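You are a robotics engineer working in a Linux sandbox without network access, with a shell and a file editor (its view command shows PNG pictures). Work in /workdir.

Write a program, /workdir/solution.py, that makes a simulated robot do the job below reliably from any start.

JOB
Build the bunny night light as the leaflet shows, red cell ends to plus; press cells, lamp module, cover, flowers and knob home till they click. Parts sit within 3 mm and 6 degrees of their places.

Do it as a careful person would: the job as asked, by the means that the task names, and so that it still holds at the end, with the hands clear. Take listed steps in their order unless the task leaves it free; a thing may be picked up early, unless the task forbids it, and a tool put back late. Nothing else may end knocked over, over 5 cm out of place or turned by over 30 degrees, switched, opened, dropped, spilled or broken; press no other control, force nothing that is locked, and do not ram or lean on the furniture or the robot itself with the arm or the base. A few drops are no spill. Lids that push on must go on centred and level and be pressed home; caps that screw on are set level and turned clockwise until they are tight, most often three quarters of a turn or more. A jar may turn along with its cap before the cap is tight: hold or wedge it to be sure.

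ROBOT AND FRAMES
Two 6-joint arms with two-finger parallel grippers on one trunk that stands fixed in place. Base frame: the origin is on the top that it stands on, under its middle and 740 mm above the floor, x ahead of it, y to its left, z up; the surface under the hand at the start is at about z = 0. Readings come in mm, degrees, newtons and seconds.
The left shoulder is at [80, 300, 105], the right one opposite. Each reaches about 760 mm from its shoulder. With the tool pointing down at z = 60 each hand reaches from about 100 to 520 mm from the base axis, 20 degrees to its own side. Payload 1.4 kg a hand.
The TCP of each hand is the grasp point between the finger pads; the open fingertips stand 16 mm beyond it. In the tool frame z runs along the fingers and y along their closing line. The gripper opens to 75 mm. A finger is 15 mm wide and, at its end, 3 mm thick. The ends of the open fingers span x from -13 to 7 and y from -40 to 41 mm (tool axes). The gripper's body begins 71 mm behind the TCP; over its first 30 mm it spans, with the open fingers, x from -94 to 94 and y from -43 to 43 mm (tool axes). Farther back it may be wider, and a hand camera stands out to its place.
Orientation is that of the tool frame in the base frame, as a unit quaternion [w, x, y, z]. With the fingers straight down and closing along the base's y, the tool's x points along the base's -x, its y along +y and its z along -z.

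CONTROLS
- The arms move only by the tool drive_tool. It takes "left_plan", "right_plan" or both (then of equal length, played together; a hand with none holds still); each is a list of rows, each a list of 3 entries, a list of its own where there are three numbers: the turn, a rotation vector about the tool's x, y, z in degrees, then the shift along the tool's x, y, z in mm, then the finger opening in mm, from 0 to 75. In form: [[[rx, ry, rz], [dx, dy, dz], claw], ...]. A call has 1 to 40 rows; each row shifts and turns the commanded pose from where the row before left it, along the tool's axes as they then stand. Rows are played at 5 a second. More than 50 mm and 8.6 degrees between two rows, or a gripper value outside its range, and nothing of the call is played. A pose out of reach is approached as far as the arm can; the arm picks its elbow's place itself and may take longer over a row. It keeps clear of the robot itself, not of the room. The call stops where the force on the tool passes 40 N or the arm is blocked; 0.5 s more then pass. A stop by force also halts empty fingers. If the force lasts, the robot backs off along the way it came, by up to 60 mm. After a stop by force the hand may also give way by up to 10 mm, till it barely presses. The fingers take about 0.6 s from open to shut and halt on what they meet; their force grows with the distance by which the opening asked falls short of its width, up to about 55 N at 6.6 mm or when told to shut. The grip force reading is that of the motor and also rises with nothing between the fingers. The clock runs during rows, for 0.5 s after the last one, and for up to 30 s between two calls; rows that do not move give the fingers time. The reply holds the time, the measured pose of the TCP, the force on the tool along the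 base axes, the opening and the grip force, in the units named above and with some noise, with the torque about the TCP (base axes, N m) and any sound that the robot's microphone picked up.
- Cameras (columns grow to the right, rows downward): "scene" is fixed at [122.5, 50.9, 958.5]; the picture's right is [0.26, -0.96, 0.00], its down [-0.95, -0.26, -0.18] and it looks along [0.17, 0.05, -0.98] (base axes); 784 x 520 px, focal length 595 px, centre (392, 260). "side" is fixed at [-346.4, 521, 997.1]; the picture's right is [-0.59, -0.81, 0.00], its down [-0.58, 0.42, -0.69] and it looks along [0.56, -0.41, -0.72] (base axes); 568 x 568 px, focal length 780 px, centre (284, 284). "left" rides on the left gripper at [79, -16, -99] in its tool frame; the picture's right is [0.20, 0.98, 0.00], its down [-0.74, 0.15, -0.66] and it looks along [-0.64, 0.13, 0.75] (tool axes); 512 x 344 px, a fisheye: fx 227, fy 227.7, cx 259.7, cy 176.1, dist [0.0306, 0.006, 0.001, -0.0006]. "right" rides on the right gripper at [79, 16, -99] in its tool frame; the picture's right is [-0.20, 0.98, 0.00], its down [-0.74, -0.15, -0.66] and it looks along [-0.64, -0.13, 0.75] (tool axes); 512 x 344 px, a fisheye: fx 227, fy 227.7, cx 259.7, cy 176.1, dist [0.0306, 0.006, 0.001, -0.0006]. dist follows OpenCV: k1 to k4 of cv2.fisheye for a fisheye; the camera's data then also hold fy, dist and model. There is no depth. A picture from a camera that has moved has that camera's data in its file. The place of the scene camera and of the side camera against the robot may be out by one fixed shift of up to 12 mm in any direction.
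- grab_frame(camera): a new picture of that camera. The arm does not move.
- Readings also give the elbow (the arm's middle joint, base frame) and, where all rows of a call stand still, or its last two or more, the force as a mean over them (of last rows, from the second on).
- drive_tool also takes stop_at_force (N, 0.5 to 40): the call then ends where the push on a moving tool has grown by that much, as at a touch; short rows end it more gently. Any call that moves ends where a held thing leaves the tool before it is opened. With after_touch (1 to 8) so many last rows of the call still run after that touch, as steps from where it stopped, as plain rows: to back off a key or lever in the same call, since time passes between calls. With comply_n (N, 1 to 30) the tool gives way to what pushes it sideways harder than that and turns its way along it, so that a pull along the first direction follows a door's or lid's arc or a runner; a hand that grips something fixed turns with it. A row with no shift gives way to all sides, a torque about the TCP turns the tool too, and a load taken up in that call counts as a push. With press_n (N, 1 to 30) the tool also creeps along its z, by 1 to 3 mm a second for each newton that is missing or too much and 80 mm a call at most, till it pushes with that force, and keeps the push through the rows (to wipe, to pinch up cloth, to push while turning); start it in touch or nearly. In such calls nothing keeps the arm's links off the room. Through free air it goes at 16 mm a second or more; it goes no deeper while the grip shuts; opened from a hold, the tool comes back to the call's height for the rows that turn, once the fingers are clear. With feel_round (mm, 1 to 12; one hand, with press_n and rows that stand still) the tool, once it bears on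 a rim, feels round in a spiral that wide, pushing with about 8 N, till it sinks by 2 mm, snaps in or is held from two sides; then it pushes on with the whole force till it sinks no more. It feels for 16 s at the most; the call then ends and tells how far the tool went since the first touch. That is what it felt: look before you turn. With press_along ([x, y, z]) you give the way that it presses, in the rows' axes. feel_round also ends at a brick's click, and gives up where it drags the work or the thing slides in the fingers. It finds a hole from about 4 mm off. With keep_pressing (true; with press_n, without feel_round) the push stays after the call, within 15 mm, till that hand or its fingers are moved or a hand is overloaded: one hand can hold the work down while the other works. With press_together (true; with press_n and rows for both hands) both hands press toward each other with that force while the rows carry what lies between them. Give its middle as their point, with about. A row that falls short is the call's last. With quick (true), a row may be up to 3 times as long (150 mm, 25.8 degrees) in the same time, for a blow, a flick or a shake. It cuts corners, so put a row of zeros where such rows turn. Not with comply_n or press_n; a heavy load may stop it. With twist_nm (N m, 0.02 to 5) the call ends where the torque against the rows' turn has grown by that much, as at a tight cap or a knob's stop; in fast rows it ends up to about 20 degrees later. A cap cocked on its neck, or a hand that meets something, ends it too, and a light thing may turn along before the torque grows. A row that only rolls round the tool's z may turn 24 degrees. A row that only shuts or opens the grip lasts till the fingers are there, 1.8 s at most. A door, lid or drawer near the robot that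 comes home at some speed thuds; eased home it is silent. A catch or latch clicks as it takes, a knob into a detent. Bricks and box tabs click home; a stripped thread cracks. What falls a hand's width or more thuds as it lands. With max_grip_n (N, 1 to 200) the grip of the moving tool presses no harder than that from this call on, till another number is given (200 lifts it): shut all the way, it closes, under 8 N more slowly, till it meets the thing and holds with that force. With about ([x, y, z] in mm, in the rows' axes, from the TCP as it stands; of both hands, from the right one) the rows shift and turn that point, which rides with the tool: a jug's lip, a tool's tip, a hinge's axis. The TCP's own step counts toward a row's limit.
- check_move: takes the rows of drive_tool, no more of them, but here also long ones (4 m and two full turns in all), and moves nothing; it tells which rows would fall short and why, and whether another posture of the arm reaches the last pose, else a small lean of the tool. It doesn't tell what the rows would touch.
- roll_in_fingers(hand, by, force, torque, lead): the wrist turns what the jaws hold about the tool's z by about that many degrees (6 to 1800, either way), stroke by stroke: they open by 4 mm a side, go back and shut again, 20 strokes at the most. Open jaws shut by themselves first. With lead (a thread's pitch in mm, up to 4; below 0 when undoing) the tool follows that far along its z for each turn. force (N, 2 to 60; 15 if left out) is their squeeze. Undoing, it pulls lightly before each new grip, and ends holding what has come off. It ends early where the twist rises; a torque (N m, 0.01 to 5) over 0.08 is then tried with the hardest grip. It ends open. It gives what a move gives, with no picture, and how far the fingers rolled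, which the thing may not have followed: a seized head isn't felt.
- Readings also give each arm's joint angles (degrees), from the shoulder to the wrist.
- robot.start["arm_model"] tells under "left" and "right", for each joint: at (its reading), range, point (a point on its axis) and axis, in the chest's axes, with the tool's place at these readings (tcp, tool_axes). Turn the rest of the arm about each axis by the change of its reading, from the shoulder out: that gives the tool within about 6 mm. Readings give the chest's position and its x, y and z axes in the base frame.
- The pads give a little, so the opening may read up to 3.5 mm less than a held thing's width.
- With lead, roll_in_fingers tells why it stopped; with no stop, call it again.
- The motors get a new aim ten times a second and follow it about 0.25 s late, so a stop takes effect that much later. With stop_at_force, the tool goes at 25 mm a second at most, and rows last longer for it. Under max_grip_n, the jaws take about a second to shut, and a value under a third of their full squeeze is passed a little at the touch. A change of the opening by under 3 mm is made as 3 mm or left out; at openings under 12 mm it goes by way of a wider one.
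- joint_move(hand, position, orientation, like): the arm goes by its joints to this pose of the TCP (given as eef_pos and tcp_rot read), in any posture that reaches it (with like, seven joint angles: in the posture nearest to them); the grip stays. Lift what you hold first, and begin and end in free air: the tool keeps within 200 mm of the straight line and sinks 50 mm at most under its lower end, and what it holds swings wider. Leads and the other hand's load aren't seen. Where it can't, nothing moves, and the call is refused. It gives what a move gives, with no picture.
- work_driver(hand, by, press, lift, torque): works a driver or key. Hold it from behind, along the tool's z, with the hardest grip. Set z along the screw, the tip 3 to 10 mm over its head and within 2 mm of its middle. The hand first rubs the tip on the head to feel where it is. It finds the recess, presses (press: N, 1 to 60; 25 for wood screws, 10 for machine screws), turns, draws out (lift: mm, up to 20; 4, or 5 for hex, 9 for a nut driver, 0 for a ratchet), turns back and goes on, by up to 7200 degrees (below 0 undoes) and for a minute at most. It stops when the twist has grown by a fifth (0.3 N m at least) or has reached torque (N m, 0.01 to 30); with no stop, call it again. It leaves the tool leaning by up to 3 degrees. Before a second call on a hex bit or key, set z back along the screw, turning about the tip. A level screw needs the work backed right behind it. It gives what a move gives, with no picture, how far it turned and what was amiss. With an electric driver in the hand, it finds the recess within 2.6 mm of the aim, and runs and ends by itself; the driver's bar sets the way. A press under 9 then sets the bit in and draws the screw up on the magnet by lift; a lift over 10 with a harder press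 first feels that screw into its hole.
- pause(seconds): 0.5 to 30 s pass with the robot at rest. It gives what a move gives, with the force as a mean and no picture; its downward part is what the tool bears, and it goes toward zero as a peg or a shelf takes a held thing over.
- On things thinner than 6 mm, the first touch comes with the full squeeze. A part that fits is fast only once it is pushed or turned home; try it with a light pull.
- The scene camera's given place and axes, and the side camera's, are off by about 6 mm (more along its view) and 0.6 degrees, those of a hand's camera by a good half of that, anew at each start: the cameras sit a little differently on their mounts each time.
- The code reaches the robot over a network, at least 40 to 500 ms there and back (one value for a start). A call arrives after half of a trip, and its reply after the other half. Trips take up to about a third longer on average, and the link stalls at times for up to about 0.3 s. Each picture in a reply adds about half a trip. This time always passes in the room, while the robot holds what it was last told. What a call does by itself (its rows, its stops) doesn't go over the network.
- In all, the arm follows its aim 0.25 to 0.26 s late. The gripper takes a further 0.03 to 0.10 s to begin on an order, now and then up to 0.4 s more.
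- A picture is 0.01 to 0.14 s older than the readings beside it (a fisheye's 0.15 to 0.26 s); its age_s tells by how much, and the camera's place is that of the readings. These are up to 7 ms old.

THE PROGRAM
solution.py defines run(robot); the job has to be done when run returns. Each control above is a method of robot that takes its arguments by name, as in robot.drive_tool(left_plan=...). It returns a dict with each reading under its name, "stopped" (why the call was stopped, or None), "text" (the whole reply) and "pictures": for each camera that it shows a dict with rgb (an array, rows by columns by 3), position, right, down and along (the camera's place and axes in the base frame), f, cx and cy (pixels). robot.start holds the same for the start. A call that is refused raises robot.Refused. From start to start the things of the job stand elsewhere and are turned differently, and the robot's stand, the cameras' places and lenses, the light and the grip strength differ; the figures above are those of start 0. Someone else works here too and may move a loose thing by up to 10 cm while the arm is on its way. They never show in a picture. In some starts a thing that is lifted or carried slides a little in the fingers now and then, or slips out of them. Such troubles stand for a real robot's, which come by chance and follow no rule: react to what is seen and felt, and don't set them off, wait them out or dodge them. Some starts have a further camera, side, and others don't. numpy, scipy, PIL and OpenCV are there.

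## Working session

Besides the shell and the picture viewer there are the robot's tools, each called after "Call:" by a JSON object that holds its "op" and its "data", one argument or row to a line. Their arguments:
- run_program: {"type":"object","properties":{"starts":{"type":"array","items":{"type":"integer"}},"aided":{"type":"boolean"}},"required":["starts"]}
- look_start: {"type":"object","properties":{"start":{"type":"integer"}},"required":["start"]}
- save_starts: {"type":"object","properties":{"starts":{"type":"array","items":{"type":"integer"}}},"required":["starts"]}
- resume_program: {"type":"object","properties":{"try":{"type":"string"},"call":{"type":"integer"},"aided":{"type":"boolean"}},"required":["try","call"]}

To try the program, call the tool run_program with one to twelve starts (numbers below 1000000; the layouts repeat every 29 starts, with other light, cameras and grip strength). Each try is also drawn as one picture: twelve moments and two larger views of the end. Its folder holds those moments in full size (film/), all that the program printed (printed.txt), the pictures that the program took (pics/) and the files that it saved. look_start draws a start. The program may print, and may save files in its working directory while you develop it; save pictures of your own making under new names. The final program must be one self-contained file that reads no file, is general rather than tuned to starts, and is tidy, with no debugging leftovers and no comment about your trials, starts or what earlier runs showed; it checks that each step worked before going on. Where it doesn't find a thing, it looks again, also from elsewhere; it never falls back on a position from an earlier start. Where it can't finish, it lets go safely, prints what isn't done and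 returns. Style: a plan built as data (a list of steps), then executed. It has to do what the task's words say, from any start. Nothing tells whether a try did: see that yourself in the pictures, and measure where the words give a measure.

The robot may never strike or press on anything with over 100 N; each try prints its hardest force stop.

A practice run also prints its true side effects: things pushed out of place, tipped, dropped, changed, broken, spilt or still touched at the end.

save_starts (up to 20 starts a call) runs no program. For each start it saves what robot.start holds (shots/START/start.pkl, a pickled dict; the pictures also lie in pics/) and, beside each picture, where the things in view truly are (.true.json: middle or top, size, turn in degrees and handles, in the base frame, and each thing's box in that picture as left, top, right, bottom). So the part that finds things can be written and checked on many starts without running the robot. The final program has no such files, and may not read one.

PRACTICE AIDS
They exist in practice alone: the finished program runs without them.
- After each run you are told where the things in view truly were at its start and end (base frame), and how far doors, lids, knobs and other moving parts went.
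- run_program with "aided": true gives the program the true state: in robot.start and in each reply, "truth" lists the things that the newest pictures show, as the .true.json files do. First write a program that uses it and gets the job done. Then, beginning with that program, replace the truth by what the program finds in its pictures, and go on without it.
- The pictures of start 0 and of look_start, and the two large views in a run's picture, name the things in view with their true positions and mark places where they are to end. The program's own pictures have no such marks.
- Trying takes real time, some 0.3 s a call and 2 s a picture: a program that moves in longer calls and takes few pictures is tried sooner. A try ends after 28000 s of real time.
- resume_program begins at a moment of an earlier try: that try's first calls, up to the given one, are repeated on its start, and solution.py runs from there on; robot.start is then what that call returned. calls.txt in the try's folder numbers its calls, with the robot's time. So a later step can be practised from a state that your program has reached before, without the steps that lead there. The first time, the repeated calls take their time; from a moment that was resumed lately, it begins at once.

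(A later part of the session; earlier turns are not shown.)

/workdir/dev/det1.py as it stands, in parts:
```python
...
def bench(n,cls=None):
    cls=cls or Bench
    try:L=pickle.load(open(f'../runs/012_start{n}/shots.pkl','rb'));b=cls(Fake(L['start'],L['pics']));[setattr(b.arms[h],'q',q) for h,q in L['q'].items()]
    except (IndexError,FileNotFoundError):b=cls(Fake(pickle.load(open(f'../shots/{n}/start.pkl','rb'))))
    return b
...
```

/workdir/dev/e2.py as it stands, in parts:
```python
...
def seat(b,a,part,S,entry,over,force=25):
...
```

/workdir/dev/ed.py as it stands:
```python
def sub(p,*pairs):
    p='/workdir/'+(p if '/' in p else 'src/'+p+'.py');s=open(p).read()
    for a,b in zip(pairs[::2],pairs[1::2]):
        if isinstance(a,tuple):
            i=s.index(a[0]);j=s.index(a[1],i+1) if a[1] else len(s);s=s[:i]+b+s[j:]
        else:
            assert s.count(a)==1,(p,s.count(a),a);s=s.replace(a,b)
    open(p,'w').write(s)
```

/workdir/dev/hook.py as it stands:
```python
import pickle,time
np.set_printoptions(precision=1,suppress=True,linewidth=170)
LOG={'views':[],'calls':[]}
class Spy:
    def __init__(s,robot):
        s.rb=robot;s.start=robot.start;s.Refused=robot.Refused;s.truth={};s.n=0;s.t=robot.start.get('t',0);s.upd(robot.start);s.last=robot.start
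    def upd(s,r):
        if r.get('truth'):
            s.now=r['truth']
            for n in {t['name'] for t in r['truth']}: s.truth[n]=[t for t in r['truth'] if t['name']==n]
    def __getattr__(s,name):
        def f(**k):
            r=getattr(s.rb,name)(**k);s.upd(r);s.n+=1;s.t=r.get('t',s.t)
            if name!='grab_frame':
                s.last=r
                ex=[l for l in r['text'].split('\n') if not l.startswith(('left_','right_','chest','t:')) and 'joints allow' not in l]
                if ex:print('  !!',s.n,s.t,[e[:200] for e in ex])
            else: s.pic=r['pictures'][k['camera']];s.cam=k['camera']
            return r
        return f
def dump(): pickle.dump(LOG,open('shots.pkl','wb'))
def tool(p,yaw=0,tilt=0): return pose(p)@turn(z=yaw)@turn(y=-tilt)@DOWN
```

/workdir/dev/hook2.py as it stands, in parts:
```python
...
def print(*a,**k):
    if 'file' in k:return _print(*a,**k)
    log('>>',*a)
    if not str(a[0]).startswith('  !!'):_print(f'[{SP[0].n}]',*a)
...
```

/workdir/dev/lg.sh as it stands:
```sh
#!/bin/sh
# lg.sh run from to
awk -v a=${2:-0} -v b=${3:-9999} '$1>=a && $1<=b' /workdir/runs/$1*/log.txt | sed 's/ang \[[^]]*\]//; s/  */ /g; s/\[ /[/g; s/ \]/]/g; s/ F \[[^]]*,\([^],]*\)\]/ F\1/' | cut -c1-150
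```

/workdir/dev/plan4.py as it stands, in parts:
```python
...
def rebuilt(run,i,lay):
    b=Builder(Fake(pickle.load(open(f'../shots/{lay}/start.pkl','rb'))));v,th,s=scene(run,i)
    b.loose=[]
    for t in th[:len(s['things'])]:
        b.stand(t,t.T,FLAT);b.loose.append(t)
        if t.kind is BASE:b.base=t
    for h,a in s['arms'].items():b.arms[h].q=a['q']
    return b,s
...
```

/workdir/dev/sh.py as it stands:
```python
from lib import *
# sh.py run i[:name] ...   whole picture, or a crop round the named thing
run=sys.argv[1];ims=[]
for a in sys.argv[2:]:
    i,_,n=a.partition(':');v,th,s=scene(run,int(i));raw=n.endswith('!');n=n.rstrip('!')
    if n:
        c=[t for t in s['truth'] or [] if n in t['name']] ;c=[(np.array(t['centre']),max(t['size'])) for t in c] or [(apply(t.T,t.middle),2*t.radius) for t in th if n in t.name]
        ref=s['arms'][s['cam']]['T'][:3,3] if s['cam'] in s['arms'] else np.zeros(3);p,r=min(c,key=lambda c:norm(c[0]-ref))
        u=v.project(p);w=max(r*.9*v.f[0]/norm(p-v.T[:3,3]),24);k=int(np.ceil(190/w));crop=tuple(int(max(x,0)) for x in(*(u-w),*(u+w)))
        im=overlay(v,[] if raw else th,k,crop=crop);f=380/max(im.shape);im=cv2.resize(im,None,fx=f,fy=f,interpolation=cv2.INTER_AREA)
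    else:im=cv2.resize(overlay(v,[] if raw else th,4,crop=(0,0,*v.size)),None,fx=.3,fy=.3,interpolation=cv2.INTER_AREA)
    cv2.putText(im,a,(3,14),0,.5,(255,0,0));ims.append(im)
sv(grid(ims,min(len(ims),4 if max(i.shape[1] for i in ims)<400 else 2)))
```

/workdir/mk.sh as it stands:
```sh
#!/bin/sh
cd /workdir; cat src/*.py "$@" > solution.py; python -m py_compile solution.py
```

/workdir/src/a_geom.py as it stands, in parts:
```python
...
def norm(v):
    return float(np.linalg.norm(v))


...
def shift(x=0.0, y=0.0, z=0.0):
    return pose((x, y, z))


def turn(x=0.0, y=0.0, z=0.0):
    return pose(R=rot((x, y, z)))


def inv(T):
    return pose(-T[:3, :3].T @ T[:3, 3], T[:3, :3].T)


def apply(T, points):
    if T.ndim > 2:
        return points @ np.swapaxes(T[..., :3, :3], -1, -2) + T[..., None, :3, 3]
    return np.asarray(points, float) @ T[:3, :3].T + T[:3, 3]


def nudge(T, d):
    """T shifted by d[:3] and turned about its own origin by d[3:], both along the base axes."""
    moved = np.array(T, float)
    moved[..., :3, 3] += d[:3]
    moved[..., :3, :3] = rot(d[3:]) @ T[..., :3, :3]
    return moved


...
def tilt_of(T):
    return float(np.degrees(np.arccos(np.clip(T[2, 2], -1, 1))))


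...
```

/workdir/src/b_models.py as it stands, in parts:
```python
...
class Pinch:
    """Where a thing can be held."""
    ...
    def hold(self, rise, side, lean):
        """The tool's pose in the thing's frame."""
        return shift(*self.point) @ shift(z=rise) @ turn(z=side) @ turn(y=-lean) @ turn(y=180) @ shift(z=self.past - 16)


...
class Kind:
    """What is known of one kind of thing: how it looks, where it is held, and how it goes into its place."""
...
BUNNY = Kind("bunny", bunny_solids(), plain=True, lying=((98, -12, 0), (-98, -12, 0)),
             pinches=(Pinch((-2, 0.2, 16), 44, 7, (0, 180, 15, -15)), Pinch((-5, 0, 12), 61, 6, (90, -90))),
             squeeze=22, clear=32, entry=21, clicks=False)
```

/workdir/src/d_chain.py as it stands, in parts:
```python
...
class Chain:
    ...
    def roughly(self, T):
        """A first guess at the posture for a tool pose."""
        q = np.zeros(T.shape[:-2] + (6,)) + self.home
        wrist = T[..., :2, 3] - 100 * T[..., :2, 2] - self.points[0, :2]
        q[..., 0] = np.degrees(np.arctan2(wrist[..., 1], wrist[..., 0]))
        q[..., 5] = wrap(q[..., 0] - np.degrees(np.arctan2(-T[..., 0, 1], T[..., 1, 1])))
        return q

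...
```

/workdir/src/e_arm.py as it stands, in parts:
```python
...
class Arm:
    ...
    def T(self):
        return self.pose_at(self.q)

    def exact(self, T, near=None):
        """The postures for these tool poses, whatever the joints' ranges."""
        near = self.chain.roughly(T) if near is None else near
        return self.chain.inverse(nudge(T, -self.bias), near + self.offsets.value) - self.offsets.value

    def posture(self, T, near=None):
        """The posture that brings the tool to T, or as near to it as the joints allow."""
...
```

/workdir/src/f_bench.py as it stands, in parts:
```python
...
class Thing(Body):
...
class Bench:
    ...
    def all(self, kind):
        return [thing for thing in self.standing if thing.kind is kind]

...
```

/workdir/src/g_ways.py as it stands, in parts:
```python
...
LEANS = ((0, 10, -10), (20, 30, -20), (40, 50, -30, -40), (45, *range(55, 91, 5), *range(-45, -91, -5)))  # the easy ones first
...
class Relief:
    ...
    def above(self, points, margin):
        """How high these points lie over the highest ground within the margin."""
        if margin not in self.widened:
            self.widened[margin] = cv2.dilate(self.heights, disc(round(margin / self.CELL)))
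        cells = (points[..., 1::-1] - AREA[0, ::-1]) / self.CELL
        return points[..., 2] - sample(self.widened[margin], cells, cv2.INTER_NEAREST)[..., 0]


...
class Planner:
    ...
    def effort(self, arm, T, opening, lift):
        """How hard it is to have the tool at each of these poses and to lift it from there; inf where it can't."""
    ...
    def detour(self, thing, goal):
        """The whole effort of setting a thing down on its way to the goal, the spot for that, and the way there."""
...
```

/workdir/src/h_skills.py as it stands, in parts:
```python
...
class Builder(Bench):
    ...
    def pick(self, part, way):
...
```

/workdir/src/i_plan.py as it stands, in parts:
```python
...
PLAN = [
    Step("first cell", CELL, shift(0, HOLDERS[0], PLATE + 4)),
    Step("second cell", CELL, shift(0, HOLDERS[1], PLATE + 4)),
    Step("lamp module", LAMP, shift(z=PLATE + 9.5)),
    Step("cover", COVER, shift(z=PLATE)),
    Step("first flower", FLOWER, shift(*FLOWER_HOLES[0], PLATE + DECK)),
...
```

```bash
cd /workdir/dev && cat > t.py <<'EOF'
from lib import *
th=Thing(BUNNY);P=th.shape.points
def ext(H):
    p=apply(inv(H),P);z=p[:,2];far=np.interp(-z,[-16,9.2,45],[-5,-27.5,-54.4]);m=(z<16)&(z>-45)&(p[:,0]<6)&(p[:,0]>far);p=p[m]
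    a,b=p[p[:,1].argmin()],p[p[:,1].argmax()];return f'{b[1]-a[1]:.0f}({(a[1]+b[1])/2:.0f},{np.degrees(np.arctan2(norm((a-b)[::2]),b[1]-a[1])):.0f})'
for pin in(BUNNY.pinches[0],Pinch((-26,-.6,39.4),36,7)):
  for s in(0,15,-15,30,-30,45,-45,60,-60,180,165,195,150,210,135,225):
    print(f'{s:4}',' '.join(f'{ext(pin.hold(0,s,l)):11}' for l in(-50,-25,0,25,50)))
EOF
python t.py
```

```text
   0 45(-0,8)    45(-0,8)    45(-0,8)    45(-0,8)    45(-0,8)   
  15 45(0,6)     45(0,6)     45(0,6)     45(0,6)     46(1,43)   
 -15 47(-0,13)   48(-0,14)   47(-0,8)    48(-0,32)   49(-1,36)  
  30 46(0,7)     47(1,10)    47(1,7)     51(3,35)    53(4,36)   
 -30 51(-1,12)   51(-1,12)   51(-1,12)   55(-3,29)   57(-4,34)  
  45 53(3,8)     53(3,8)     54(4,11)    59(6,31)    59(6,31)   
 -45 58(-3,8)    58(-3,8)    58(-3,10)   63(-6,28)   63(-6,28)  
  60 59(4,16)    59(4,16)    64(7,25)    64(8,25)    64(8,25)   
 -60 64(-4,9)    64(-4,9)    68(-6,25)   69(-6,24)   69(-6,29)  
 180 46(0,29)    45(0,8)     45(0,8)     45(0,8)     45(0,8)    
 165 52(2,24)    49(1,36)    49(1,36)    48(0,14)    47(0,13)   
 195 48(-2,19)   46(-1,43)   46(-1,43)   45(-0,6)    45(-0,6)   
 150 57(4,19)    57(4,34)    57(4,34)    54(2,30)    51(1,12)   
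 210 53(-4,36)   53(-4,36)   53(-4,36)   50(-3,33)   46(-0,7)   
 135 62(5,25)    63(6,28)    63(6,28)    63(6,28)    58(3,8)    
 225 58(-6,28)   59(-6,31)   59(-6,31)   59(-6,31)   53(-3,8)   
   0 36(-0,3)    36(-0,3)    36(-0,3)    36(-0,3)    36(-0,3)   
  15 40(-2,33)   36(0,5)     36(0,5)     36(0,18)    36(0,18)   
 -15 40(2,34)    38(1,35)    38(1,35)    37(-0,5)    37(-0,5)   
  30 46(-4,35)   42(-2,37)   42(-2,37)   38(1,7)     38(1,7)    
 -30 49(5,31)    44(2,32)    44(2,32)    43(2,29)    38(-1,10)  
  45 53(-7,23)   48(-4,26)   48(-4,26)   45(-3,28)   41(-1,18)  
 -45 56(8,24)    49(5,19)    48(4,21)    48(4,21)    46(3,16)   
  60 57(-9,20)   52(-7,25)   52(-7,25)   52(-7,25)   46(-4,6)   
 -60 61(11,18)   57(9,9)     53(7,7)     53(7,7)     53(7,7)    
 180 36(0,3)     36(0,3)     36(0,3)     36(0,3)     36(0,3)    
 165 37(0,5)     37(0,5)     37(0,5)     37(0,40)    38(-1,35)  
 195 36(-0,18)   36(-0,18)   36(-0,18)   36(-0,18)   36(-0,18)  
 150 38(1,10)    38(1,10)    38(1,10)    44(-2,30)   44(-2,32)  
 210 38(-1,7)    38(-1,7)    38(-1,7)    38(-1,7)    42(2,37)   
 135 41(-1,13)   41(-1,13)   46(-3,16)   48(-4,21)   48(-4,21)  
 225 41(1,18)    38(-0,8)    38(-0,8)    46(3,26)    48(4,26)   
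```

```bash
cd /workdir/dev && cat > plan5.py <<'EOF'
from plan4 import *
b,s=rebuilt('022_start79',29,21);p=b.all(BUNNY)[0]
b.standing=[p];leans=[l for x in LEANS for l in x]
def pickable(pins,rises):
    P=Planner(b,b.random,0)
    return min(P.effort(a,p.T@np.array([pin.hold(r,s,l) for r in rises for s in pin.sides for l in leans]),pin.opening,20).min() for pin in pins for a in b.arms.values())<np.inf
A=[BUNNY.pinches[0]];B=[Pinch((-2,.2,16),44,7,(0,180,15,-15,195,165))];C=[Pinch((-26,-.6,39.4),36,7,(0,180,15,-15,195,165))]
for x,y in((130,200),(150,250),(160,300),(190,300),(220,300),(260,300),(150,380),(200,400),(260,420)):
    s=''
    for yaw in range(0,360,15):
        p.T=shift(x,y)@turn(z=yaw)@shift(10,0)
        s+='.' if pickable(A,(0,2.5)) else 'b' if pickable(B,(0,3,6)) else 'h' if pickable(C,(0,)) else 'X'
    print(x,y,s,flush=True)
EOF
time python plan5.py
```

```text
130 200 ........................
150 250 ................b.......
160 300 ..........hhhb....b..b..
190 300 ........................
220 300 ........................
260 300 ........................
150 380 ........b...bb..........
200 400 ........................
260 420 ........................
real	0m26.557s
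user	0m50.249s
sys	0m1.679s
```

```bash
cd /workdir/dev && cat > /tmp/p.py <<'EOF'
from ed import sub
sub('b_models',
 "  # the turns that the hand may have\n", "  # the turns that the hand may have\n    rises: tuple = (0, 2.5)  # how much higher it may hold\n",
 ("             pinches=(Pinch((-2, 0.2, 16)", "             squeeze=22"),
 '''             pinches=(Pinch((-2, 0.2, 16), 44, 7, FLANKS, (0, 3, 6)), Pinch((-5, 0, 12), 61, 6, (90, -90)),
                      Pinch((-26, -0.6, 39.4), 36, 7, FLANKS)),
''',
 'BUNNY = Kind(', 'FLANKS = (0, 15, -15, 180, 195, 165)\nBUNNY = Kind(',
 "# the best one first", "# the best one, then makeshifts")
sub('g_ways',
 "def best(self, kind, start, goal, batches=LEANS):", "def best(self, kind, start, goal, batches=LEANS, makeshifts=False):",
 ("            for pinch in kind.pinches if", "                holds ="), '''            for rank, pinch in enumerate(kind.pinches if makeshifts or tilt_of(start) > 35 else kind.pinches[:1]):
                options = list(itertools.product(pinch.rises, pinch.sides, leans))
''',
 "np.array([2.0 * rise + 4 * (arm is not self.bench.busy) for rise, _, _ in options])", "2.0 * np.array(options)[:, 0] + 8 * rank + 4 * (arm is not self.bench.busy)",
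 "way = self.best(thing.kind, thing.T, spot)", "way = self.best(thing.kind, thing.T, spot, makeshifts=True)",
 ("            clear = ((self", "            effort[free]"), '''            palm, other_shoulder = apply(T, arm.palm), arm.chain.points[0, :2] * (1, -1)
            clear = ((self.relief.above(links, 35).min((0, 2)) > 50) & (np.linalg.norm(palm - upper, axis=-1).min((0, 2)) > 52)
                     & (np.linalg.norm(links[..., :2] - other_shoulder, axis=-1).min((0, 2)) > 170)
                     & (np.linalg.norm(palm[..., :2] - other_shoulder, axis=-1).min(1) > 125))
''')
sub('h_skills',
 "                self.pick(part, first_leg)\n", "                self.pick(part, first_leg)\n                self.regrip = True\n")
EOF
PYTHONPATH=. python /tmp/p.py; cat > t.py <<'EOF'
from plan4 import *
b,s=rebuilt('022_start79',29,21);p=b.all(BUNNY)[0];g=b.base.T@PLAN[-1].seat;T0=p.T
for d in([0]*6,[-3,-2,0,0,-2,0],[-6,0,0,0,-2,5],[3,3,1,2,2,-5]):
    p.T=nudge(T0,np.array(d,float));P=Planner(b,b.random,0);t=time.time();w=P.best(BUNNY,p.T,g);e,sp,w2=P.detour(p,g);print(w.effort,e,w2 and (w2.effort,w2.pinch.width,sp[:3,3]),time.time()-t)
EOF
python t.py; cat > e10.py <<'EOF'
PLAN[:]=[PLAN[i] for i in (3,8,9)]
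EOF
cd ..; ./mk.sh dev/hook.py dev/hook2.py dev/e10.py
```

```text
61.86169759207495 29.281572379560046 (np.float64(25.27167255139151), 44, array([367.39, 336.67,   9.  ])) 12.957956314086914
inf 48.17530268576876 (np.float64(44.16540285760023), 36, array([353.44, 347.37,   9.  ])) 27.896573781967163
inf 38.90126699921441 (np.float64(34.89136717104587), 44, array([385.71, 318.  ,   9.  ])) 18.37403392791748
29.64311201007807 33.33434974257665 (np.float64(29.324449914408113), 36, array([172.26, 114.54,   0.  ])) 5.016752004623413
```

Call:
{"op": "run_program", "data": {
  "starts": [79,43,45,38],
  "aided": true
}}

```text
start 79: the program ran to its end; ended at 326 s after 111 calls; force stops 0; side effects: none; picture: runs/024_start79/film.png
truly, at the start (base frame, mm): night light base middle [302.0, 151.0, 29.0], turned -91.0 degrees; yellow diffuser middle [385.0, -97.0, 27.0], turned -81.0 degrees; hollow bunny shade middle [211.0, 298.0, 45.0], turned 154.0 degrees; battery cell middle [294.0, -7.0, 16.0], turned -83.0 degrees; battery cell middle [339.0, -2.0, 16.0], turned -83.0 degrees; lamp module middle [320.0, -100.0, 25.0], turned -83.0 degrees; green lamp cover middle [357.0, 488.0, 31.0], turned -109.0 degrees; wooden dimmer knob middle [395.0, -31.0, 18.0], turned -83.0 degrees; pink flower peg middle [446.0, 16.0, 16.0], turned -83.0 degrees; pink flower peg middle [452.0, -39.0, 16.0], turned -83.0 degrees; pink flower peg middle [458.0, -94.0, 16.0], turned -83.0 degrees; night light cover board middle [335.0, 380.0, 5.0], turned -83.0 degrees; night light leaflet middle [618.0, 252.0, 133.0], turned -86.0 degrees; night light fittings board middle [375.0, -53.0, 6.0], turned -83.0 degrees
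truly, at the end (base frame, mm): night light base middle [302.0, 151.0, 29.0], turned -91.0 degrees; yellow diffuser middle [302.0, 152.0, 64.0], turned -47.0 degrees; hollow bunny shade middle [302.0, 162.0, 98.0], turned -96.0 degrees; battery cell middle [294.0, -7.0, 16.0], turned -83.0 degrees; battery cell middle [339.0, -2.0, 16.0], turned -83.0 degrees; lamp module middle [320.0, -100.0, 25.0], turned -83.0 degrees; green lamp cover middle [302.0, 151.0, 37.0], turned -91.0 degrees; wooden dimmer knob middle [395.0, -31.0, 18.0], turned -83.0 degrees; pink flower peg middle [446.0, 16.0, 16.0], turned -83.0 degrees; pink flower peg middle [452.0, -39.0, 16.0], turned -83.0 degrees; pink flower peg middle [458.0, -94.0, 16.0], turned -83.0 degrees; night light cover board middle [335.0, 380.0, 5.0], turned -83.0 degrees
[5] cover: the cover is not where it was
[54] diffuser: the left arm fell short (stopped in row 3 (left hand): the arm was blocked (forearm on something outside); the commanded pose is now the measured one)
[111] The night light is built.

start 43: the program ran to its end; ended at 220 s after 85 calls; force stops 0; side effects: none; picture: runs/024_start43/film.png
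truly, at the start (base frame, mm): night light base middle [284.0, 49.0, 29.0], turned -91.0 degrees; yellow diffuser middle [338.0, -229.0, 27.0], turned -90.0 degrees; hollow bunny shade middle [180.0, 197.0, 43.0], turned 154.0 degrees; battery cell middle [262.0, -126.0, 16.0], turned -92.0 degrees; battery cell middle [307.0, -128.0, 16.0], turned -92.0 degrees; lamp module middle [274.0, -222.0, 25.0], turned -92.0 degrees; green lamp cover middle [390.0, 276.0, 32.0], turned -79.0 degrees; wooden dimmer knob middle [358.0, -165.0, 18.0], turned -92.0 degrees; pink flower peg middle [415.0, -127.0, 16.0], turned -92.0 degrees; pink flower peg middle [413.0, -182.0, 16.0], turned -92.0 degrees; pink flower peg middle [411.0, -237.0, 16.0], turned -92.0 degrees; night light cover board middle [326.0, 242.0, 5.0], turned -91.0 degrees; night light fittings board middle [335.0, -184.0, 6.0], turned -92.0 degrees; night light leaflet middle [612.0, -21.0, 133.0], turned -93.0 degrees
truly, at the end (base frame, mm): night light base middle [284.0, 49.0, 29.0], turned -90.0 degrees; yellow diffuser middle [284.0, 50.0, 64.0], turned 118.0 degrees; hollow bunny shade middle [283.0, 60.0, 98.0], turned -93.0 degrees; battery cell middle [262.0, -126.0, 16.0], turned -92.0 degrees; battery cell middle [307.0, -128.0, 16.0], turned -92.0 degrees; lamp module middle [274.0, -222.0, 25.0], turned -92.0 degrees; green lamp cover middle [284.0, 49.0, 37.0], turned -90.0 degrees; wooden dimmer knob middle [358.0, -165.0, 18.0], turned -92.0 degrees; pink flower peg middle [415.0, -127.0, 16.0], turned -92.0 degrees; pink flower peg middle [413.0, -182.0, 16.0], turned -92.0 degrees; pink flower peg middle [411.0, -237.0, 16.0], turned -92.0 degrees; night light cover board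 middle [326.0, 242.0, 5.0], turned -91.0 degrees; night light fittings board middle [335.0, -184.0, 6.0], turned -92.0 degrees
[5] cover: the cover is not where it was
[85] The night light is built.

start 45: the program ran to its end; ended at 482 s after 143 calls; force stops 0; side effects: none; picture: runs/024_start45/film.png
truly, at the start (base frame, mm): night light base middle [291.0, 87.0, 29.0], turned -92.0 degrees; yellow diffuser middle [340.0, -168.0, 27.0], turned -89.0 degrees; hollow bunny shade middle [210.0, 252.0, 43.0], turned 122.0 degrees; battery cell middle [262.0, -67.0, 16.0], turned -91.0 degrees; battery cell middle [307.0, -67.0, 16.0], turned -91.0 degrees; lamp module middle [275.0, -162.0, 25.0], turned -91.0 degrees; green lamp cover middle [303.0, 418.0, 31.0], turned -83.0 degrees; wooden dimmer knob middle [358.0, -104.0, 18.0], turned -91.0 degrees; pink flower peg middle [415.0, -65.0, 16.0], turned -91.0 degrees; pink flower peg middle [414.0, -120.0, 16.0], turned -91.0 degrees; pink flower peg middle [413.0, -175.0, 16.0], turned -91.0 degrees; night light cover board middle [355.0, 312.0, 5.0], turned -91.0 degrees; night light fittings board middle [336.0, -123.0, 6.0], turned -91.0 degrees; night light leaflet middle [614.0, 79.0, 133.0], turned -85.0 degrees
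truly, at the end (base frame, mm): night light base middle [291.0, 87.0, 29.0], turned -92.0 degrees; yellow diffuser middle [290.0, 86.0, 64.0], turned 118.0 degrees; hollow bunny shade middle [334.0, 419.0, 21.0], turned 99.0 degrees; battery cell middle [262.0, -67.0, 16.0], turned -91.0 degrees; battery cell middle [307.0, -67.0, 16.0], turned -91.0 degrees; lamp module middle [275.0, -162.0, 25.0], turned -91.0 degrees; green lamp cover middle [291.0, 87.0, 37.0], turned -92.0 degrees; wooden dimmer knob middle [358.0, -104.0, 18.0], turned -91.0 degrees; pink flower peg middle [415.0, -65.0, 16.0], turned -91.0 degrees; pink flower peg middle [414.0, -120.0, 16.0], turned -91.0 degrees; pink flower peg middle [413.0, -175.0, 16.0], turned -91.0 degrees; night light cover board middle [355.0, 312.0, 5.0], turned -91.0 degrees
[41] diffuser: the diffuser is not where it was
[49] diffuser: the diffuser is not where it was
[89] bunny: the bunny slipped out of the fingers
[104] bunny: the bunny slipped out of the fingers
[132] bunny: the bunny slipped out of the fingers
[136] bunny: neither arm can bring the bunny to its place
[139] bunny: neither arm can bring the bunny to its place
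[143] bunny: neither arm can bring the bunny to its place
[143] Not done: bunny

start 38: the program ran to its end; ended at 225 s after 82 calls; force stops 0; side effects: none; picture: runs/024_start38/film.png
truly, at the start (base frame, mm): night light base middle [293.0, 50.0, 29.0], turned -81.0 degrees; yellow diffuser middle [360.0, -199.0, 27.0], turned -85.0 degrees; hollow bunny shade middle [258.0, 243.0, 47.0], turned -83.0 degrees; battery cell middle [274.0, -104.0, 16.0], turned -86.0 degrees; battery cell middle [319.0, -101.0, 16.0], turned -86.0 degrees; lamp module middle [295.0, -198.0, 25.0], turned -86.0 degrees; green lamp cover middle [396.0, 243.0, 32.0], turned 97.0 degrees; wooden dimmer knob middle [373.0, -133.0, 18.0], turned -86.0 degrees; pink flower peg middle [427.0, -89.0, 16.0], turned -86.0 degrees; pink flower peg middle [430.0, -144.0, 16.0], turned -86.0 degrees; pink flower peg middle [434.0, -199.0, 16.0], turned -86.0 degrees; night light cover board middle [341.0, 276.0, 5.0], turned -88.0 degrees; night light fittings board middle [353.0, -154.0, 6.0], turned -86.0 degrees; night light leaflet middle [588.0, -4.0, 133.0], turned -87.0 degrees
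truly, at the end (base frame, mm): night light base middle [293.0, 50.0, 29.0], turned -81.0 degrees; yellow diffuser middle [293.0, 49.0, 64.0], turned -141.0 degrees; hollow bunny shade middle [290.0, 59.0, 98.0], turned -80.0 degrees; battery cell middle [274.0, -104.0, 16.0], turned -86.0 degrees; battery cell middle [319.0, -101.0, 16.0], turned -86.0 degrees; lamp module middle [295.0, -198.0, 25.0], turned -86.0 degrees; green lamp cover middle [293.0, 50.0, 37.0], turned -82.0 degrees; wooden dimmer knob middle [373.0, -133.0, 18.0], turned -86.0 degrees; pink flower peg middle [427.0, -89.0, 16.0], turned -86.0 degrees; pink flower peg middle [430.0, -144.0, 16.0], turned -86.0 degrees; pink flower peg middle [434.0, -199.0, 16.0], turned -86.0 degrees; night light cover board middle [341.0, 276.0, 5.0], turned -88.0 degrees; night light fittings board middle [353.0, -154.0, 6.0], turned -86.0 degrees
[82] The night light is built.
```

```bash
cd /workdir && dev/lg.sh 024_start79 44 111 | grep -v "scene#\|side#" | cut -c1-135; echo; dev/lg.sh 024_start45 38 143 | grep -v "scene#\|side#" | cut -c1-135
```

```text
 45 134.9 look#11 l j [0.1 -0.3 -0.] fitt100 base72 cell100 lamp75 | held 0.87/46 ERR [1.7 0.5 -4.1] y0 t90/90 GRIP [-3. 0. 3.1 0. -0.2
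 48 145.8 look#12 l j [0.2 -0.1 -0.] fitt100 base70 cell92 lamp81 | held 0.95/44 ERR [2.1 -0. -3.9] y0 t91/91
 52 159.6 look#13 l j [0.4 1. -0.4] fitt100 base70 lamp83 | held 0.93/45 ERR [1.3 0.1 -3.6] y0 t90/90
 53 168.4 >> !! 53 168.4 ['the left forearm leant on something, up to 6 N']
 54 169.7 >> !! 54 169.7 ['the left forearm leant on something, up to 12 N', 'stops so far: 1', 'stopped in row 3 (left hand): the arm 
 54 169.7 >> diffuser: the left arm fell short (stopped in row 3 (left hand): the arm was blocked (forearm on something outside); the c
 55 171.4 >> !! 55 171.4 ['stops so far: 1']
 55 171.4 INSERT base [304.5 150. 29.] y-90 t0 TRUE [303 151 29] y-91 t0
 56 180.8 >> !! 56 180.8 ['stops so far: 1']
 57 182.1 >> !! 57 182.1 ['stops so far: 1']
 58 182.1 look#14 l j [-0.8 0.1 0.2] fitt99 mat99 base88 cell87 cell89 lamp77 flow77 flow89 flow91 knob96 bunn54 | held 0.98/45 ERR [2.
 59 186.1 >> !! 59 186.1 ['stops so far: 1']
 60 188.8 >> !! 60 188.8 ['stops so far: 1']
 61 191.5 >> !! 61 191.5 ['stops so far: 1']
 62 191.5 look#15 l j [-0.2 -0.3 0.2] fitt99 mat100 base85 cell86 cell92 flow80 flow78 flow84 knob100 bunn54 | held 1.00/47 ERR [2.6 0.
 63 196.1 >> !! 63 196.1 ['stops so far: 1']
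 64 198.9 >> !! 64 198.9 ['stops so far: 1']
 65 201.0 >> !! 65 201.0 ['stops so far: 1']
 66 203.9 >> !! 66 203.9 ['stops so far: 1']
 67 207.3 >> !! 67 207.3 ['stops so far: 1']
 68 210.2 >> !! 68 210.2 ['stops so far: 1']
 68 210.2 rest -3.2 off [2.8 0. 3.5] F 0.9 w 24.8
 69 212.9 >> !! 69 212.9 ['stops so far: 1']
 69 212.9 rest -2.1 off [2.5 0.4 -0.5] F 1.2 w 24.8
 70 215.7 >> !! 70 215.7 ['stops so far: 1']
 70 215.7 rest -0.5 off [2.4 0.4 -0.5] F 2.9 w 24.8
 71 217.2 >> !! 71 217.2 ['stops so far: 1']
 72 218.9 >> !! 72 218.9 ['stops so far: 1']
 73 218.9 look#16 l j [0.5 -0.2 0.9] fitt98 mat98 base83 cell85 cell86 flow82 flow84 flow85 knob100 bunn66 diff100 
 73 218.9 DONE diffuser [304.9 150.2 63.6] y30 t0 TRUE [302 151 64] y-50 t0 | base [304.8 150.2 29.1] y-90 t0 TRUE [303 151 29] y-91 t0
 73 218.9 PICK left effort 32 tool [-0. 0. -1.] bunny [211.3 297.7 44.6] y154 t18 TRUE [210 299 45] y153 t16
 74 233.0 >> !! 74 233.0 ['stops so far: 1']
 75 233.0 look#17 l j [0.5 -0.4 -0.6] fitt100 mat100 base79 cell97 cell90 lamp93 flow80 flow79 knob94 bunn72 
 75 233.0 find bunny [211.8 297.1 44.4] y155 t15 TRUE [210 299 45] y153 t16 seen 0.81
 76 237.2 >> !! 76 237.2 ['stops so far: 1']
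 77 237.2 look#18 l j [0.8 0.3 0.1] fitt100 mat99 base81 cell87 cell83 flow76 flow77 knob94 bunn83 
 78 241.6 >> !! 78 241.6 ['stops so far: 1']
 79 241.6 look#19 l j [0.5 -0.2 -0.5] mat100 base73 cell82 flow64 knob100 bunn81 
 80 245.1 >> !! 80 245.1 ['stops so far: 1']
 81 246.6 >> !! 81 246.6 ['stops so far: 1']
 81 246.6 picked w 33.6 grip err [0.2 -0.1 -0.2 0.1 -0. -0.4]
 81 246.6 SET DOWN [179.3 156.9 0.] 0.0
 82 252.0 >> !! 82 252.0 ['stops so far: 1']
 83 252.0 look#20 l j [1.6 -0.3 0.] fitt100 base80 cell75 cell75 | held 0.85/96 ERR [-0.8 1. 0.1] y-1 t1/1
 84 256.1 >> !! 84 256.1 ['stops so far: 1']
 85 258.8 >> !! 85 258.8 ['stops so far: 1']
 85 258.8 rest 0.2 off [-123.3 7.9 -46.3] F 0.1 w 33.6
 86 260.3 >> !! 86 260.3 ['stops so far: 1']
 87 262.8 >> !! 87 262.8 ['stops so far: 1']
 87 262.8 PICK left effort 0 tool [0. 0. -1.] bunny [187.8 161.9 38.5] y-151 t0 TRUE [188 165 38] y-151 t0
 88 268.0 >> !! 88 268.0 ['stops so far: 1']
 89 268.0 look#21 l j [-0.9 0.1 -0.5] fitt100 mat100 base81 cell93 cell92 lamp83 flow92 flow84 knob90 bunn86 
 90 271.9 >> !! 90 271.9 ['stops so far: 1']
 91 274.6 >> !! 91 274.6 ['stops so far: 1']
 92 274.6 look#22 l j [-0.1 -0. -0.2] fitt100 mat100 base82 cell93 cell88 lamp87 flow78 flow85 knob95 bunn89 
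 93 279.7 >> !! 93 279.7 ['stops so far: 1']
 94 279.7 look#23 l j [0.8 -0.2 -0.5] fitt100 mat100 base68 cell81 cell93 flow76 flow100 knob95 bunn77 
 95 283.9 >> !! 95 283.9 ['stops so far: 1']
 96 285.2 >> !! 96 285.2 ['stops so far: 1']
 96 285.2 picked w 43.5 grip err [-0.5 0.1 1.1 -0.3 -0.2 -0.4]
 96 285.2 INSERT base [304.6 150.1 29.1] y-90 t0 TRUE [303 151 29] y-91 t0
 97 291.8 >> !! 97 291.8 ['stops so far: 1']
 98 291.8 look#24 l j [-0.1 -0.6 1.5] fitt100 mat96 base76 | held 0.84/68 ERR [0.6 0.6 0.] y-5 t0/1
 99 295.7 >> !! 99 295.7 ['stops so far: 1']
100 298.4 >> !! 100 298.4 ['stops so far: 1']
101 298.4 look#25 l j [0.2 0. 0.] fitt100 mat92 base66 | held 0.82/74 ERR [1. 0.5 0.6] y-5 t0/1
102 302.8 >> !! 102 302.8 ['stops so far: 1']
103 305.6 >> !! 103 305.6 ['stops so far: 1']
103 305.6 rest -2.7 off [-0.7 1.8 18.3] F 0.0 w 43.4
104 308.3 >> !! 104 308.3 ['stops so far: 1']
104 308.3 rest -4.3 off [-1.3 1.8 12.] F -0.8 w 43.4
105 311.0 >> !! 105 311.0 ['stops so far: 1']
105 311.0 rest -4.6 off [-1.5 1.9 5.4] F -0.9 w 43.4
106 313.7 >> !! 106 313.7 ['stops so far: 1']
106 313.7 rest -2.7 off [-0.9 1.9 0.7] F 0.1 w 43.2
107 316.5 >> !! 107 316.5 ['stops so far: 1']
107 316.5 rest 0.8 off [-1.2 1.2 0.7] F 2.4 w 43.2
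108 318.0 >> !! 108 318.0 ['stops so far: 1']
109 320.9 >> !! 109 320.9 ['stops so far: 1']
110 320.9 look#26 l j [0.3 0.1 0.5] fitt57 mat98 base95 bunn84 
110 320.9 DONE bunny [304.3 159.9 98.1] y-90 t0 TRUE [302 162 98] y-96 t0 | base [304.6 150. 29.1] y-90 t0 TRUE [302 151 29] y-91 t0
111 326.2 >> !! 111 326.2 ['stops so far: 1']
111 326.2 >> The night light is built.
111 326.2 cpu 36.910527701

 39 126.9 look#8 r j [0.3 -0.2 -0.3] fitt82 cell100 cell98 lamp81 flow86 flow68 diff86 knob98 
 41 131.1 look#9 r j [0.1 0.5 -0.1] fitt83 cell95 lamp80 flow86 diff21 knob80 
 41 131.1 find diffuser NONE
 41 131.1 >> diffuser: the diffuser is not where it was
 45 144.7 find diffuser [341.9 -168.8 26.5] y1 t0 TRUE [340 -168 27] y-89 t0 seen 0.90
 45 144.7 PICK right effort 14 tool [-0.1 -0.2 -1.] diffuser [341.9 -168.8 26.5] y1 t0 TRUE [340 -168 27] y-89 t0
 47 156.5 look#11 r j [0.6 0.6 -1.6] fitt100 base83 cell88 cell92 lamp86 flow83 flow87 knob88 bunn83 diff93 
 49 160.8 look#12 r j [0.2 -0.5 -0.2] fitt100 base74 cell90 cell90 lamp81 flow74 knob52 diff15 
 49 160.8 find diffuser NONE
 49 160.8 >> diffuser: the diffuser is not where it was
 53 174.5 find diffuser [340.8 -168.8 26.5] y1 t0 TRUE [340 -168 27] y-89 t0 seen 0.88
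 53 174.5 PICK right effort 17 tool [-0.2 0.1 -1.] diffuser [340.8 -168.8 26.5] y1 t0 TRUE [340 -168 27] y-89 t0
 55 183.6 look#14 r j [0.6 -0.2 -0.2] fitt100 cell83 lamp100 flow92 flow94 flow89 knob79 diff87 
 57 187.8 look#15 r j [-0.2 -0.4 -0.2] fitt100 cell80 lamp98 flow88 flow88 knob80 diff87 
 59 192.4 picked w 25.1 grip err [-0.2 -0. -0. 0.1 0.1 -0.1]
 59 192.4 INSERT base [291.9 88.1 29.] y-92 t0 TRUE [291 87 29] y-92 t0
 62 206.2 look#16 r j [-3.2 2.8 -2.1] fitt100 mat87 base90 cell96 cell94 lamp83 knob90 bunn70 | held 0.98/42 ERR [0.9 -0.8 1.3] y0 t1/1
 65 212.9 look#17 r j [-0.6 0.5 -0.4] fitt100 mat99 base85 cell94 cell94 lamp77 knob88 bunn65 | held 0.95/44 ERR [0.2 -0.1 1.] y0 t0/0
 69 222.4 look#18 r j [0.3 -0.2 -0.1] fitt100 mat100 base80 cell98 cell94 lamp76 knob83 bunn78 | held 0.93/42 ERR [0.8 -0.5 1.7] y0 t0/
 74 238.5 rest -1.8 off [-1.6 -1.1 1.7] F 2.9 w 25.1
 75 241.3 rest 1.6 off [-1.4 -1.1 1.6] F 2.7 w 25.1
 78 244.3 look#19 r j [0.3 1. -0.9] fitt100 mat100 base86 cell94 cell94 lamp86 knob96 bunn72 diff98 
 78 244.3 DONE diffuser [291.6 88.6 63.5] y-152 t0 TRUE [290 86 64] y118 t0 | base [291.6 88.7 29.] y-92 t0 TRUE [291 87 29] y-92 t0
 78 244.3 PICK left effort 20 tool [0.2 0. -1.] bunny [210.5 254.3 42.3] y122 t12 TRUE [210 252 43] y122 t13
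 82 264.8 look#20 l j [-0.1 0.9 -2.] mat99 base83 bunn90 
 84 269.8 look#21 l j [1.1 0.1 -0.6] mat98 bunn73 
 86 273.9 look#22 l j [0.1 0.3 -0.1] mat99 bunn81 
 88 279.2 picked w 42.4 grip err [-0.5 -0.1 0. 0.4 -0.1 0.1]
 88 279.2 INSERT base [291.7 88.6 29.] y-92 t0 TRUE [291 87 29] y-92 t0
 89 284.3 >> !! 89 284.3 ['stopped in row 14 (left hand): the held thing left the tool; the commanded pose is now the measured one']
 89 284.3 >> bunny: the bunny slipped out of the fingers
 93 292.2 find bunny [120.6 113.2 20.3] y114 t98 TRUE [120 112 19] y123 t97 seen 0.96
 93 292.2 PICK right effort 59 tool [0.4 0.4 -0.8] bunny [120.6 113.2 20.3] y114 t98 TRUE [120 112 19] y123 t97
 97 325.6 look#24 r j [-1.8 -0.7 -6.] fitt100 mat98 base93 cell92 cell86 flow78 flow83 flow76 knob69 bunn83 
 99 329.5 look#25 r j [-0.3 -0. 0.] fitt99 mat98 base91 cell92 cell88 flow81 flow87 flow84 knob71 bunn87 
101 334.0 look#26 r j [1. -0.1 -0.9] fitt100 mat98 base89 cell93 cell88 flow77 flow90 flow72 knob92 bunn80 
103 338.7 picked w 62.8 grip err [1.4 0. 1.5 0.3 -0. -0.3]
103 338.7 SET DOWN [436.5 -367.1 6.1] 18.000000000000007
104 341.4 >> !! 104 341.4 ['heard: thud', 'stopped in row 6 (right hand): the held thing left the tool; the commanded pose is now the m
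104 341.4 >> bunny: the bunny slipped out of the fingers
108 352.9 find bunny [177.1 84.6 21.2] y-88 t98 TRUE [177 84 18] y-93 t98 seen 0.89
108 352.9 PICK left effort 55 tool [0.6 -0.1 -0.8] bunny [177.1 84.6 21.2] y-88 t98 TRUE [177 84 18] y-93 t98
112 373.2 look#28 l j [-0.3 -0.2 -3.] fitt99 mat97 base87 cell93 cell94 lamp81 flow70 flow81 flow68 knob67 bunn70 
114 377.9 look#29 l j [-0. 0.3 -0.5] fitt99 mat100 base75 cell94 cell82 lamp79 flow74 flow72 knob100 bunn64 
116 382.8 picked w 63.4 grip err [0.6 0. 0.7 -0.4 -0.2 0.1]
116 382.8 SET DOWN [324. 337.6 15.7] 18.00000000000009
118 389.9 look#30 l j [1. -0.7 -0.3] mat100 | held 0.79/144 ERR [-0. 0.9 0.1] y-0 t19/19
120 396.9 rest -1.1 off [33.1 247.7 -45.] F 2.6 w 63.4
123 402.8 PICK left effort 10 tool [0. -0. -1.] bunny [333.7 339.3 47.5] y-166 t0 TRUE [331 336 47] y-149 t0
125 408.8 look#31 l j [-0.4 0.5 2.] mat100 base97 bunn84 
127 413.1 look#32 l j [-0.2 -0.1 0.5] mat100 base99 bunn88 
129 418.1 look#33 l j [0.5 0.1 0.] mat100 bunn64 
131 423.9 picked w 42.4 grip err [-2.4 -0. -0.3 0.1 -0.5 -0.3]
131 423.9 INSERT base [291.5 88.9 29.1] y-92 t0 TRUE [291 87 29] y-92 t0
132 427.0 >> !! 132 427.0 ['stopped in row 4 (left hand): the held thing left the tool; the commanded pose is now the measured one']
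132 427.0 >> bunny: the bunny slipped out of the fingers
136 433.8 find bunny [334. 420. 23.3] y103 t94 TRUE [334 419 21] y99 t99 seen 0.61
136 433.8 find bunny [332.7 417.4 30.5] y80 t99 TRUE [334 419 21] y99 t99 seen 0.91
136 433.8 >> bunny: neither arm can bring the bunny to its place
139 456.2 find bunny [334. 420.5 23.] y103 t95 TRUE [334 419 21] y99 t99 seen 0.61
139 456.2 find bunny [332.6 417.6 30.4] y81 t99 TRUE [334 419 21] y99 t99 seen 0.94
139 456.2 >> bunny: neither arm can bring the bunny to its place
143 481.3 find bunny [332.2 414.9 32.8] y87 t96 TRUE [334 419 21] y99 t99 seen 0.72
143 481.3 find bunny [335.4 424.7 19.4] y83 t98 TRUE [334 419 21] y99 t99 seen 0.91
143 481.3 >> bunny: neither arm can bring the bunny to its place
143 481.3 >> Not done: bunny
143 481.3 cpu 118.340614014
```

```bash
cd /workdir && sed -i "s/and 'joints allow' not in l\]/and 'joints allow' not in l and 'stops so far' not in l]/" dev/hook.py; for r in runs/01[1-9]* runs/02*; do echo -n "$(basename $r):$(grep -c 'picked' $r/log.txt 2>/dev/null)/$(grep -c 'left the tool' $r/log.txt 2>/dev/null) "; done; echo; dev/lg.sh 024_start79 28 45 | cut -c1-135; cd dev; python sh.py 024_start45 9:diffuser 9:diffuser! 12:diffuser 12:diffuser! 34:bunny 34:bunny! 35:bunny 36:bunny
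```

```text
011_start0:/ 011_start1:/ 011_start2:/ 011_start7:/ 012_start11:/ 012_start13:/ 012_start14:/ 012_start17:/ 012_start21:/ 012_start22:/ 012_start23:/ 012_start24:/ 012_start26:/ 012_start4:/ 012_start5:/ 012_start8:/ 013_start0:1/0 013_start3:1/0 014_start0:10/0 015_start13:0/0 015_start24:0/0 016_start1:13/0 016_start3:8/0 017_start7:2/0 018_start7:3/0 019_start7:0/0 020_start7:5/0 021_start42:12/0 021_start50:11/0 022_start40:4/0 022_start79:4/1 023_start79:3/0 024_start38:4/0 024_start43:3/0 024_start45:6/3 024_start79:4/0 
 28 86.4 >> !! 28 86.4 ['heard: snap']
 28 86.4 press True off [-0.3 1.3 -0.2] F 19.7 w 38.2
 29 89.7 rest 0.6 off [-0.8 -0.3 0.6] F 2.3 w 38.2
 31 92.8 DONE cover [304.5 149.8 37.] y-90 t0 TRUE [303 151 37] y-91 t0 | base [304.5 149.8 29.] y-90 t0 TRUE [303 151 29] y-91 t0
 31 92.8 PICK left effort 33 tool [0.4 -0.2 -0.9] diffuser [389.4 -98.7 26.5] y0 t0 TRUE [385 -97 27] y-81 t0
 34 102.9 look#7 l j [-0.2 -0. -2.4] fitt100 cell85 lamp88 flow79 flow75 flow73 diff63 knob90 
 36 107.2 look#8 l j [-0.6 -0.3 -0.2] fitt100 cell77 lamp74 flow80 flow78 diff65 knob93 
 38 111.0 look#9 l j [0.2 0.1 -0.1] fitt100 cell75 lamp75 flow81 flow77 diff77 knob92 
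 40 115.5 picked w 24.8 grip err [0.2 -0.1 -0.2 -0.6 -0.1 -1.5]
 40 115.5 INSERT base [304.4 149.9 29.] y-90 t0 TRUE [303 151 29] y-91 t0
 43 126.6 look#10 l j [-1.5 -1.5 -2.] fitt100 base72 cell100 cell89 lamp82 | held 0.68/44 ERR [-1.4 0.6 -0.3] y0 t91/91
 45 134.9 look#11 l j [0.1 -0.3 -0.] fitt100 base72 cell100 lamp75 | held 0.87/46 ERR [1.7 0.5 -4.1] y0 t90/90 GRIP [-3. 0. 3.1 0. -0.2
```

View /workdir/dev/v.png

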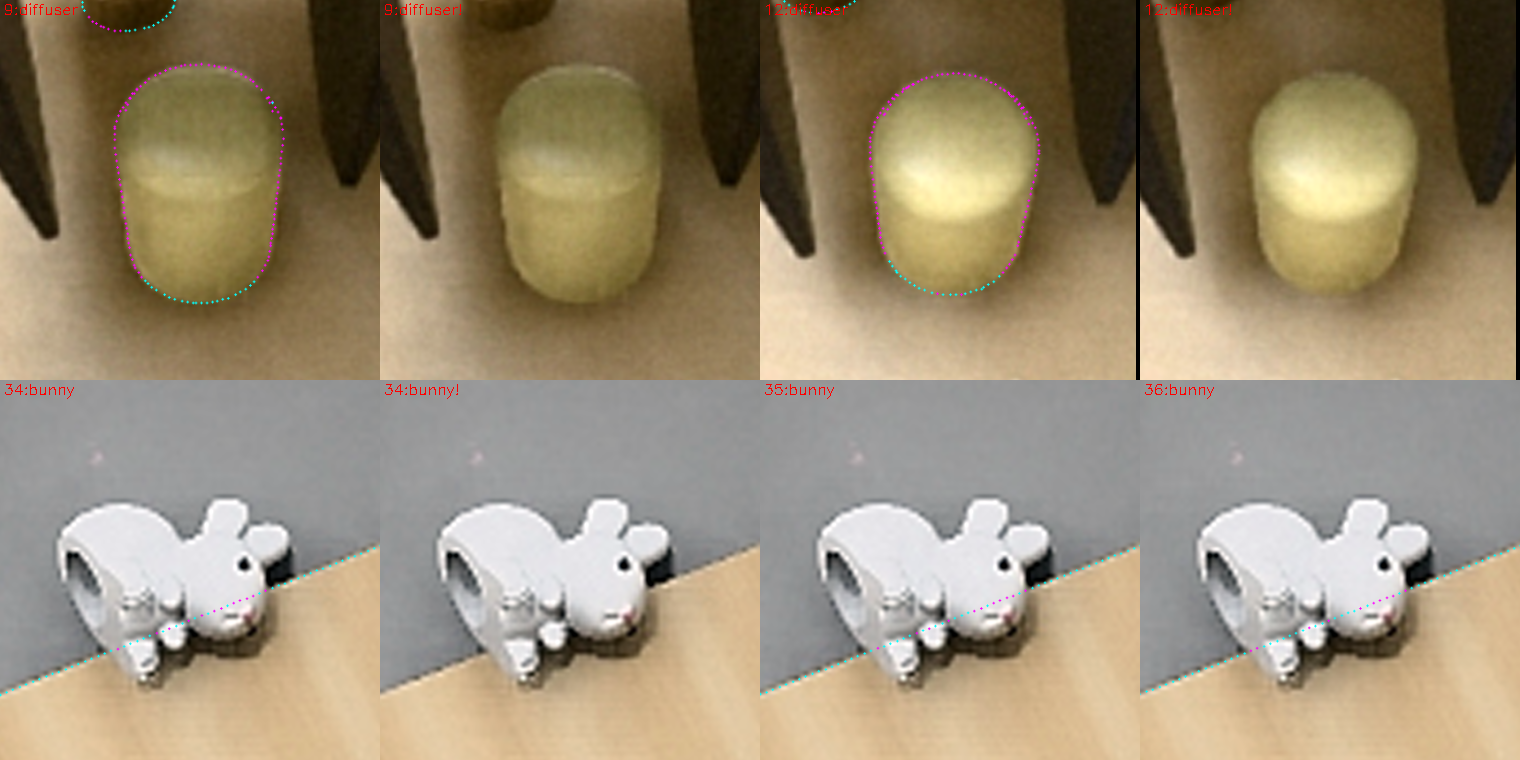

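```bash
cd /workdir/dev && cat > t.py <<'EOF'
from plan4 import *
for i in(9,10,12,14):
    b,s=rebuilt('024_start79',i,21);a=s['arms']['left'];print(a['q'],a['T'][:3,3],a['T'][:3,2])
b,s=rebuilt('024_start79',10,21);a=s['arms']['left'];arm=b.arms['left']
for sp in range(0,360,30):
    o=''
    for up in(0,30):
        T=shift(z=up)@b.base.T@PLAN[8].seat@turn(z=sp)@inv(a['grip']);o+=f'{arm.chain.roughly(T)[[0,5]].round()} {arm.exact(T).round()} '
    print(sp,o,arm.posture(T).round())
EOF
python t.py
```

```text
[49.94 39.3  73.24 41.18 94.17 12.21] [385.61 -95.33  40.49] [ 0.4  -0.3  -0.87]
[ -6.59  23.56 134.15  86.12   4.85 113.69] [300.47 153.13 104.88] [ 0.02 -1.   -0.05]
[ -8.09  24.39 134.3   85.03   4.82 114.5 ] [304.5  159.59 100.41] [ 0.05 -1.   -0.05]
[ 34.67 -10.74 120.04  49.54 103.56  30.83] [294.3  150.58 108.84] [ 0.48 -0.01 -0.88]
0 [-21. 101.] [ 22.   7. 108.  71.  60. 258.] [-21. 101.] [ 22.   6. 102.  78.  60. 258.]  [ -2.  19. 156.  85.   5. 115.]
30 [-21.  71.] [ 22.  -3. 118.  54.  62. 293.] [-21.  71.] [ 22.  -4. 112.  60.  62. 293.]  [ -6.  22. 137.  85.   5. 115.]
60 [-25.  37.] [ 26. -11. 127.  40.  73. -32.] [-25.  37.] [ 26. -12. 120.  47.  73. -32.]  [ 26. -12. 120.  47.  73. -32.]
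90 [-32.   0.] [ 31. -14. 129.  35.  90.  -0.] [-32.   0.] [ 31. -15. 123.  42.  90.  -0.]  [ 31. -15. 123.  42.  90.  -0.]
120 [-38. -36.] [ 37. -11. 126.  40. 106.  31.] [-38. -36.] [ 37. -12. 120.  47. 106.  31.]  [ 37. -12. 120.  47. 106.  31.]
150 [-42. -70.] [ 40.  -3. 118.  53. 117.  66.] [-42. -70.] [ 40.  -4. 112.  60. 117.  66.]  [ 40.  -4. 112.  60. 117.  66.]
180 [ -42. -100.] [ 41.   7. 108.  71. 119. 100.] [ -42. -100.] [ 41.   6. 102.  78. 119. 100.]  [ 41.   6. 102.  78. 119. 100.]
210 [ -40. -128.] [ 39.  16.  98.  86. 113. 131.] [ -40. -128.] [ 39.  15.  92.  92. 113. 131.]  [ 35.  11.  96.  85. 109. 115.]
240 [ -36. -154.] [  35.   22.   91.   95.  102. -204.] [ -36. -154.] [  35.   21.   85.  101.  102. -204.]  [  59.   15.  108.   85.  127. -115.]
270 [ -31. -180.] [  31.   24.   89.   98.   90. -181.] [ -31. -180.] [  31.   23.   83.  104.   90. -181.]  [  48.   12.   99.   85.  104. -115.]
300 [-27. 155.] [ 27.  22.  91.  95.  77. 202.] [-27. 155.] [ 27.  21.  86. 102.  77. 202.]  [  4.  15. 108.  85.  53. 115.]
330 [-23. 129.] [ 24.  16.  98.  86.  67. 227.] [-23. 129.] [ 24.  15.  92.  93.  67. 227.]  [ -5.  20. 126.  85.  21. 115.]
```

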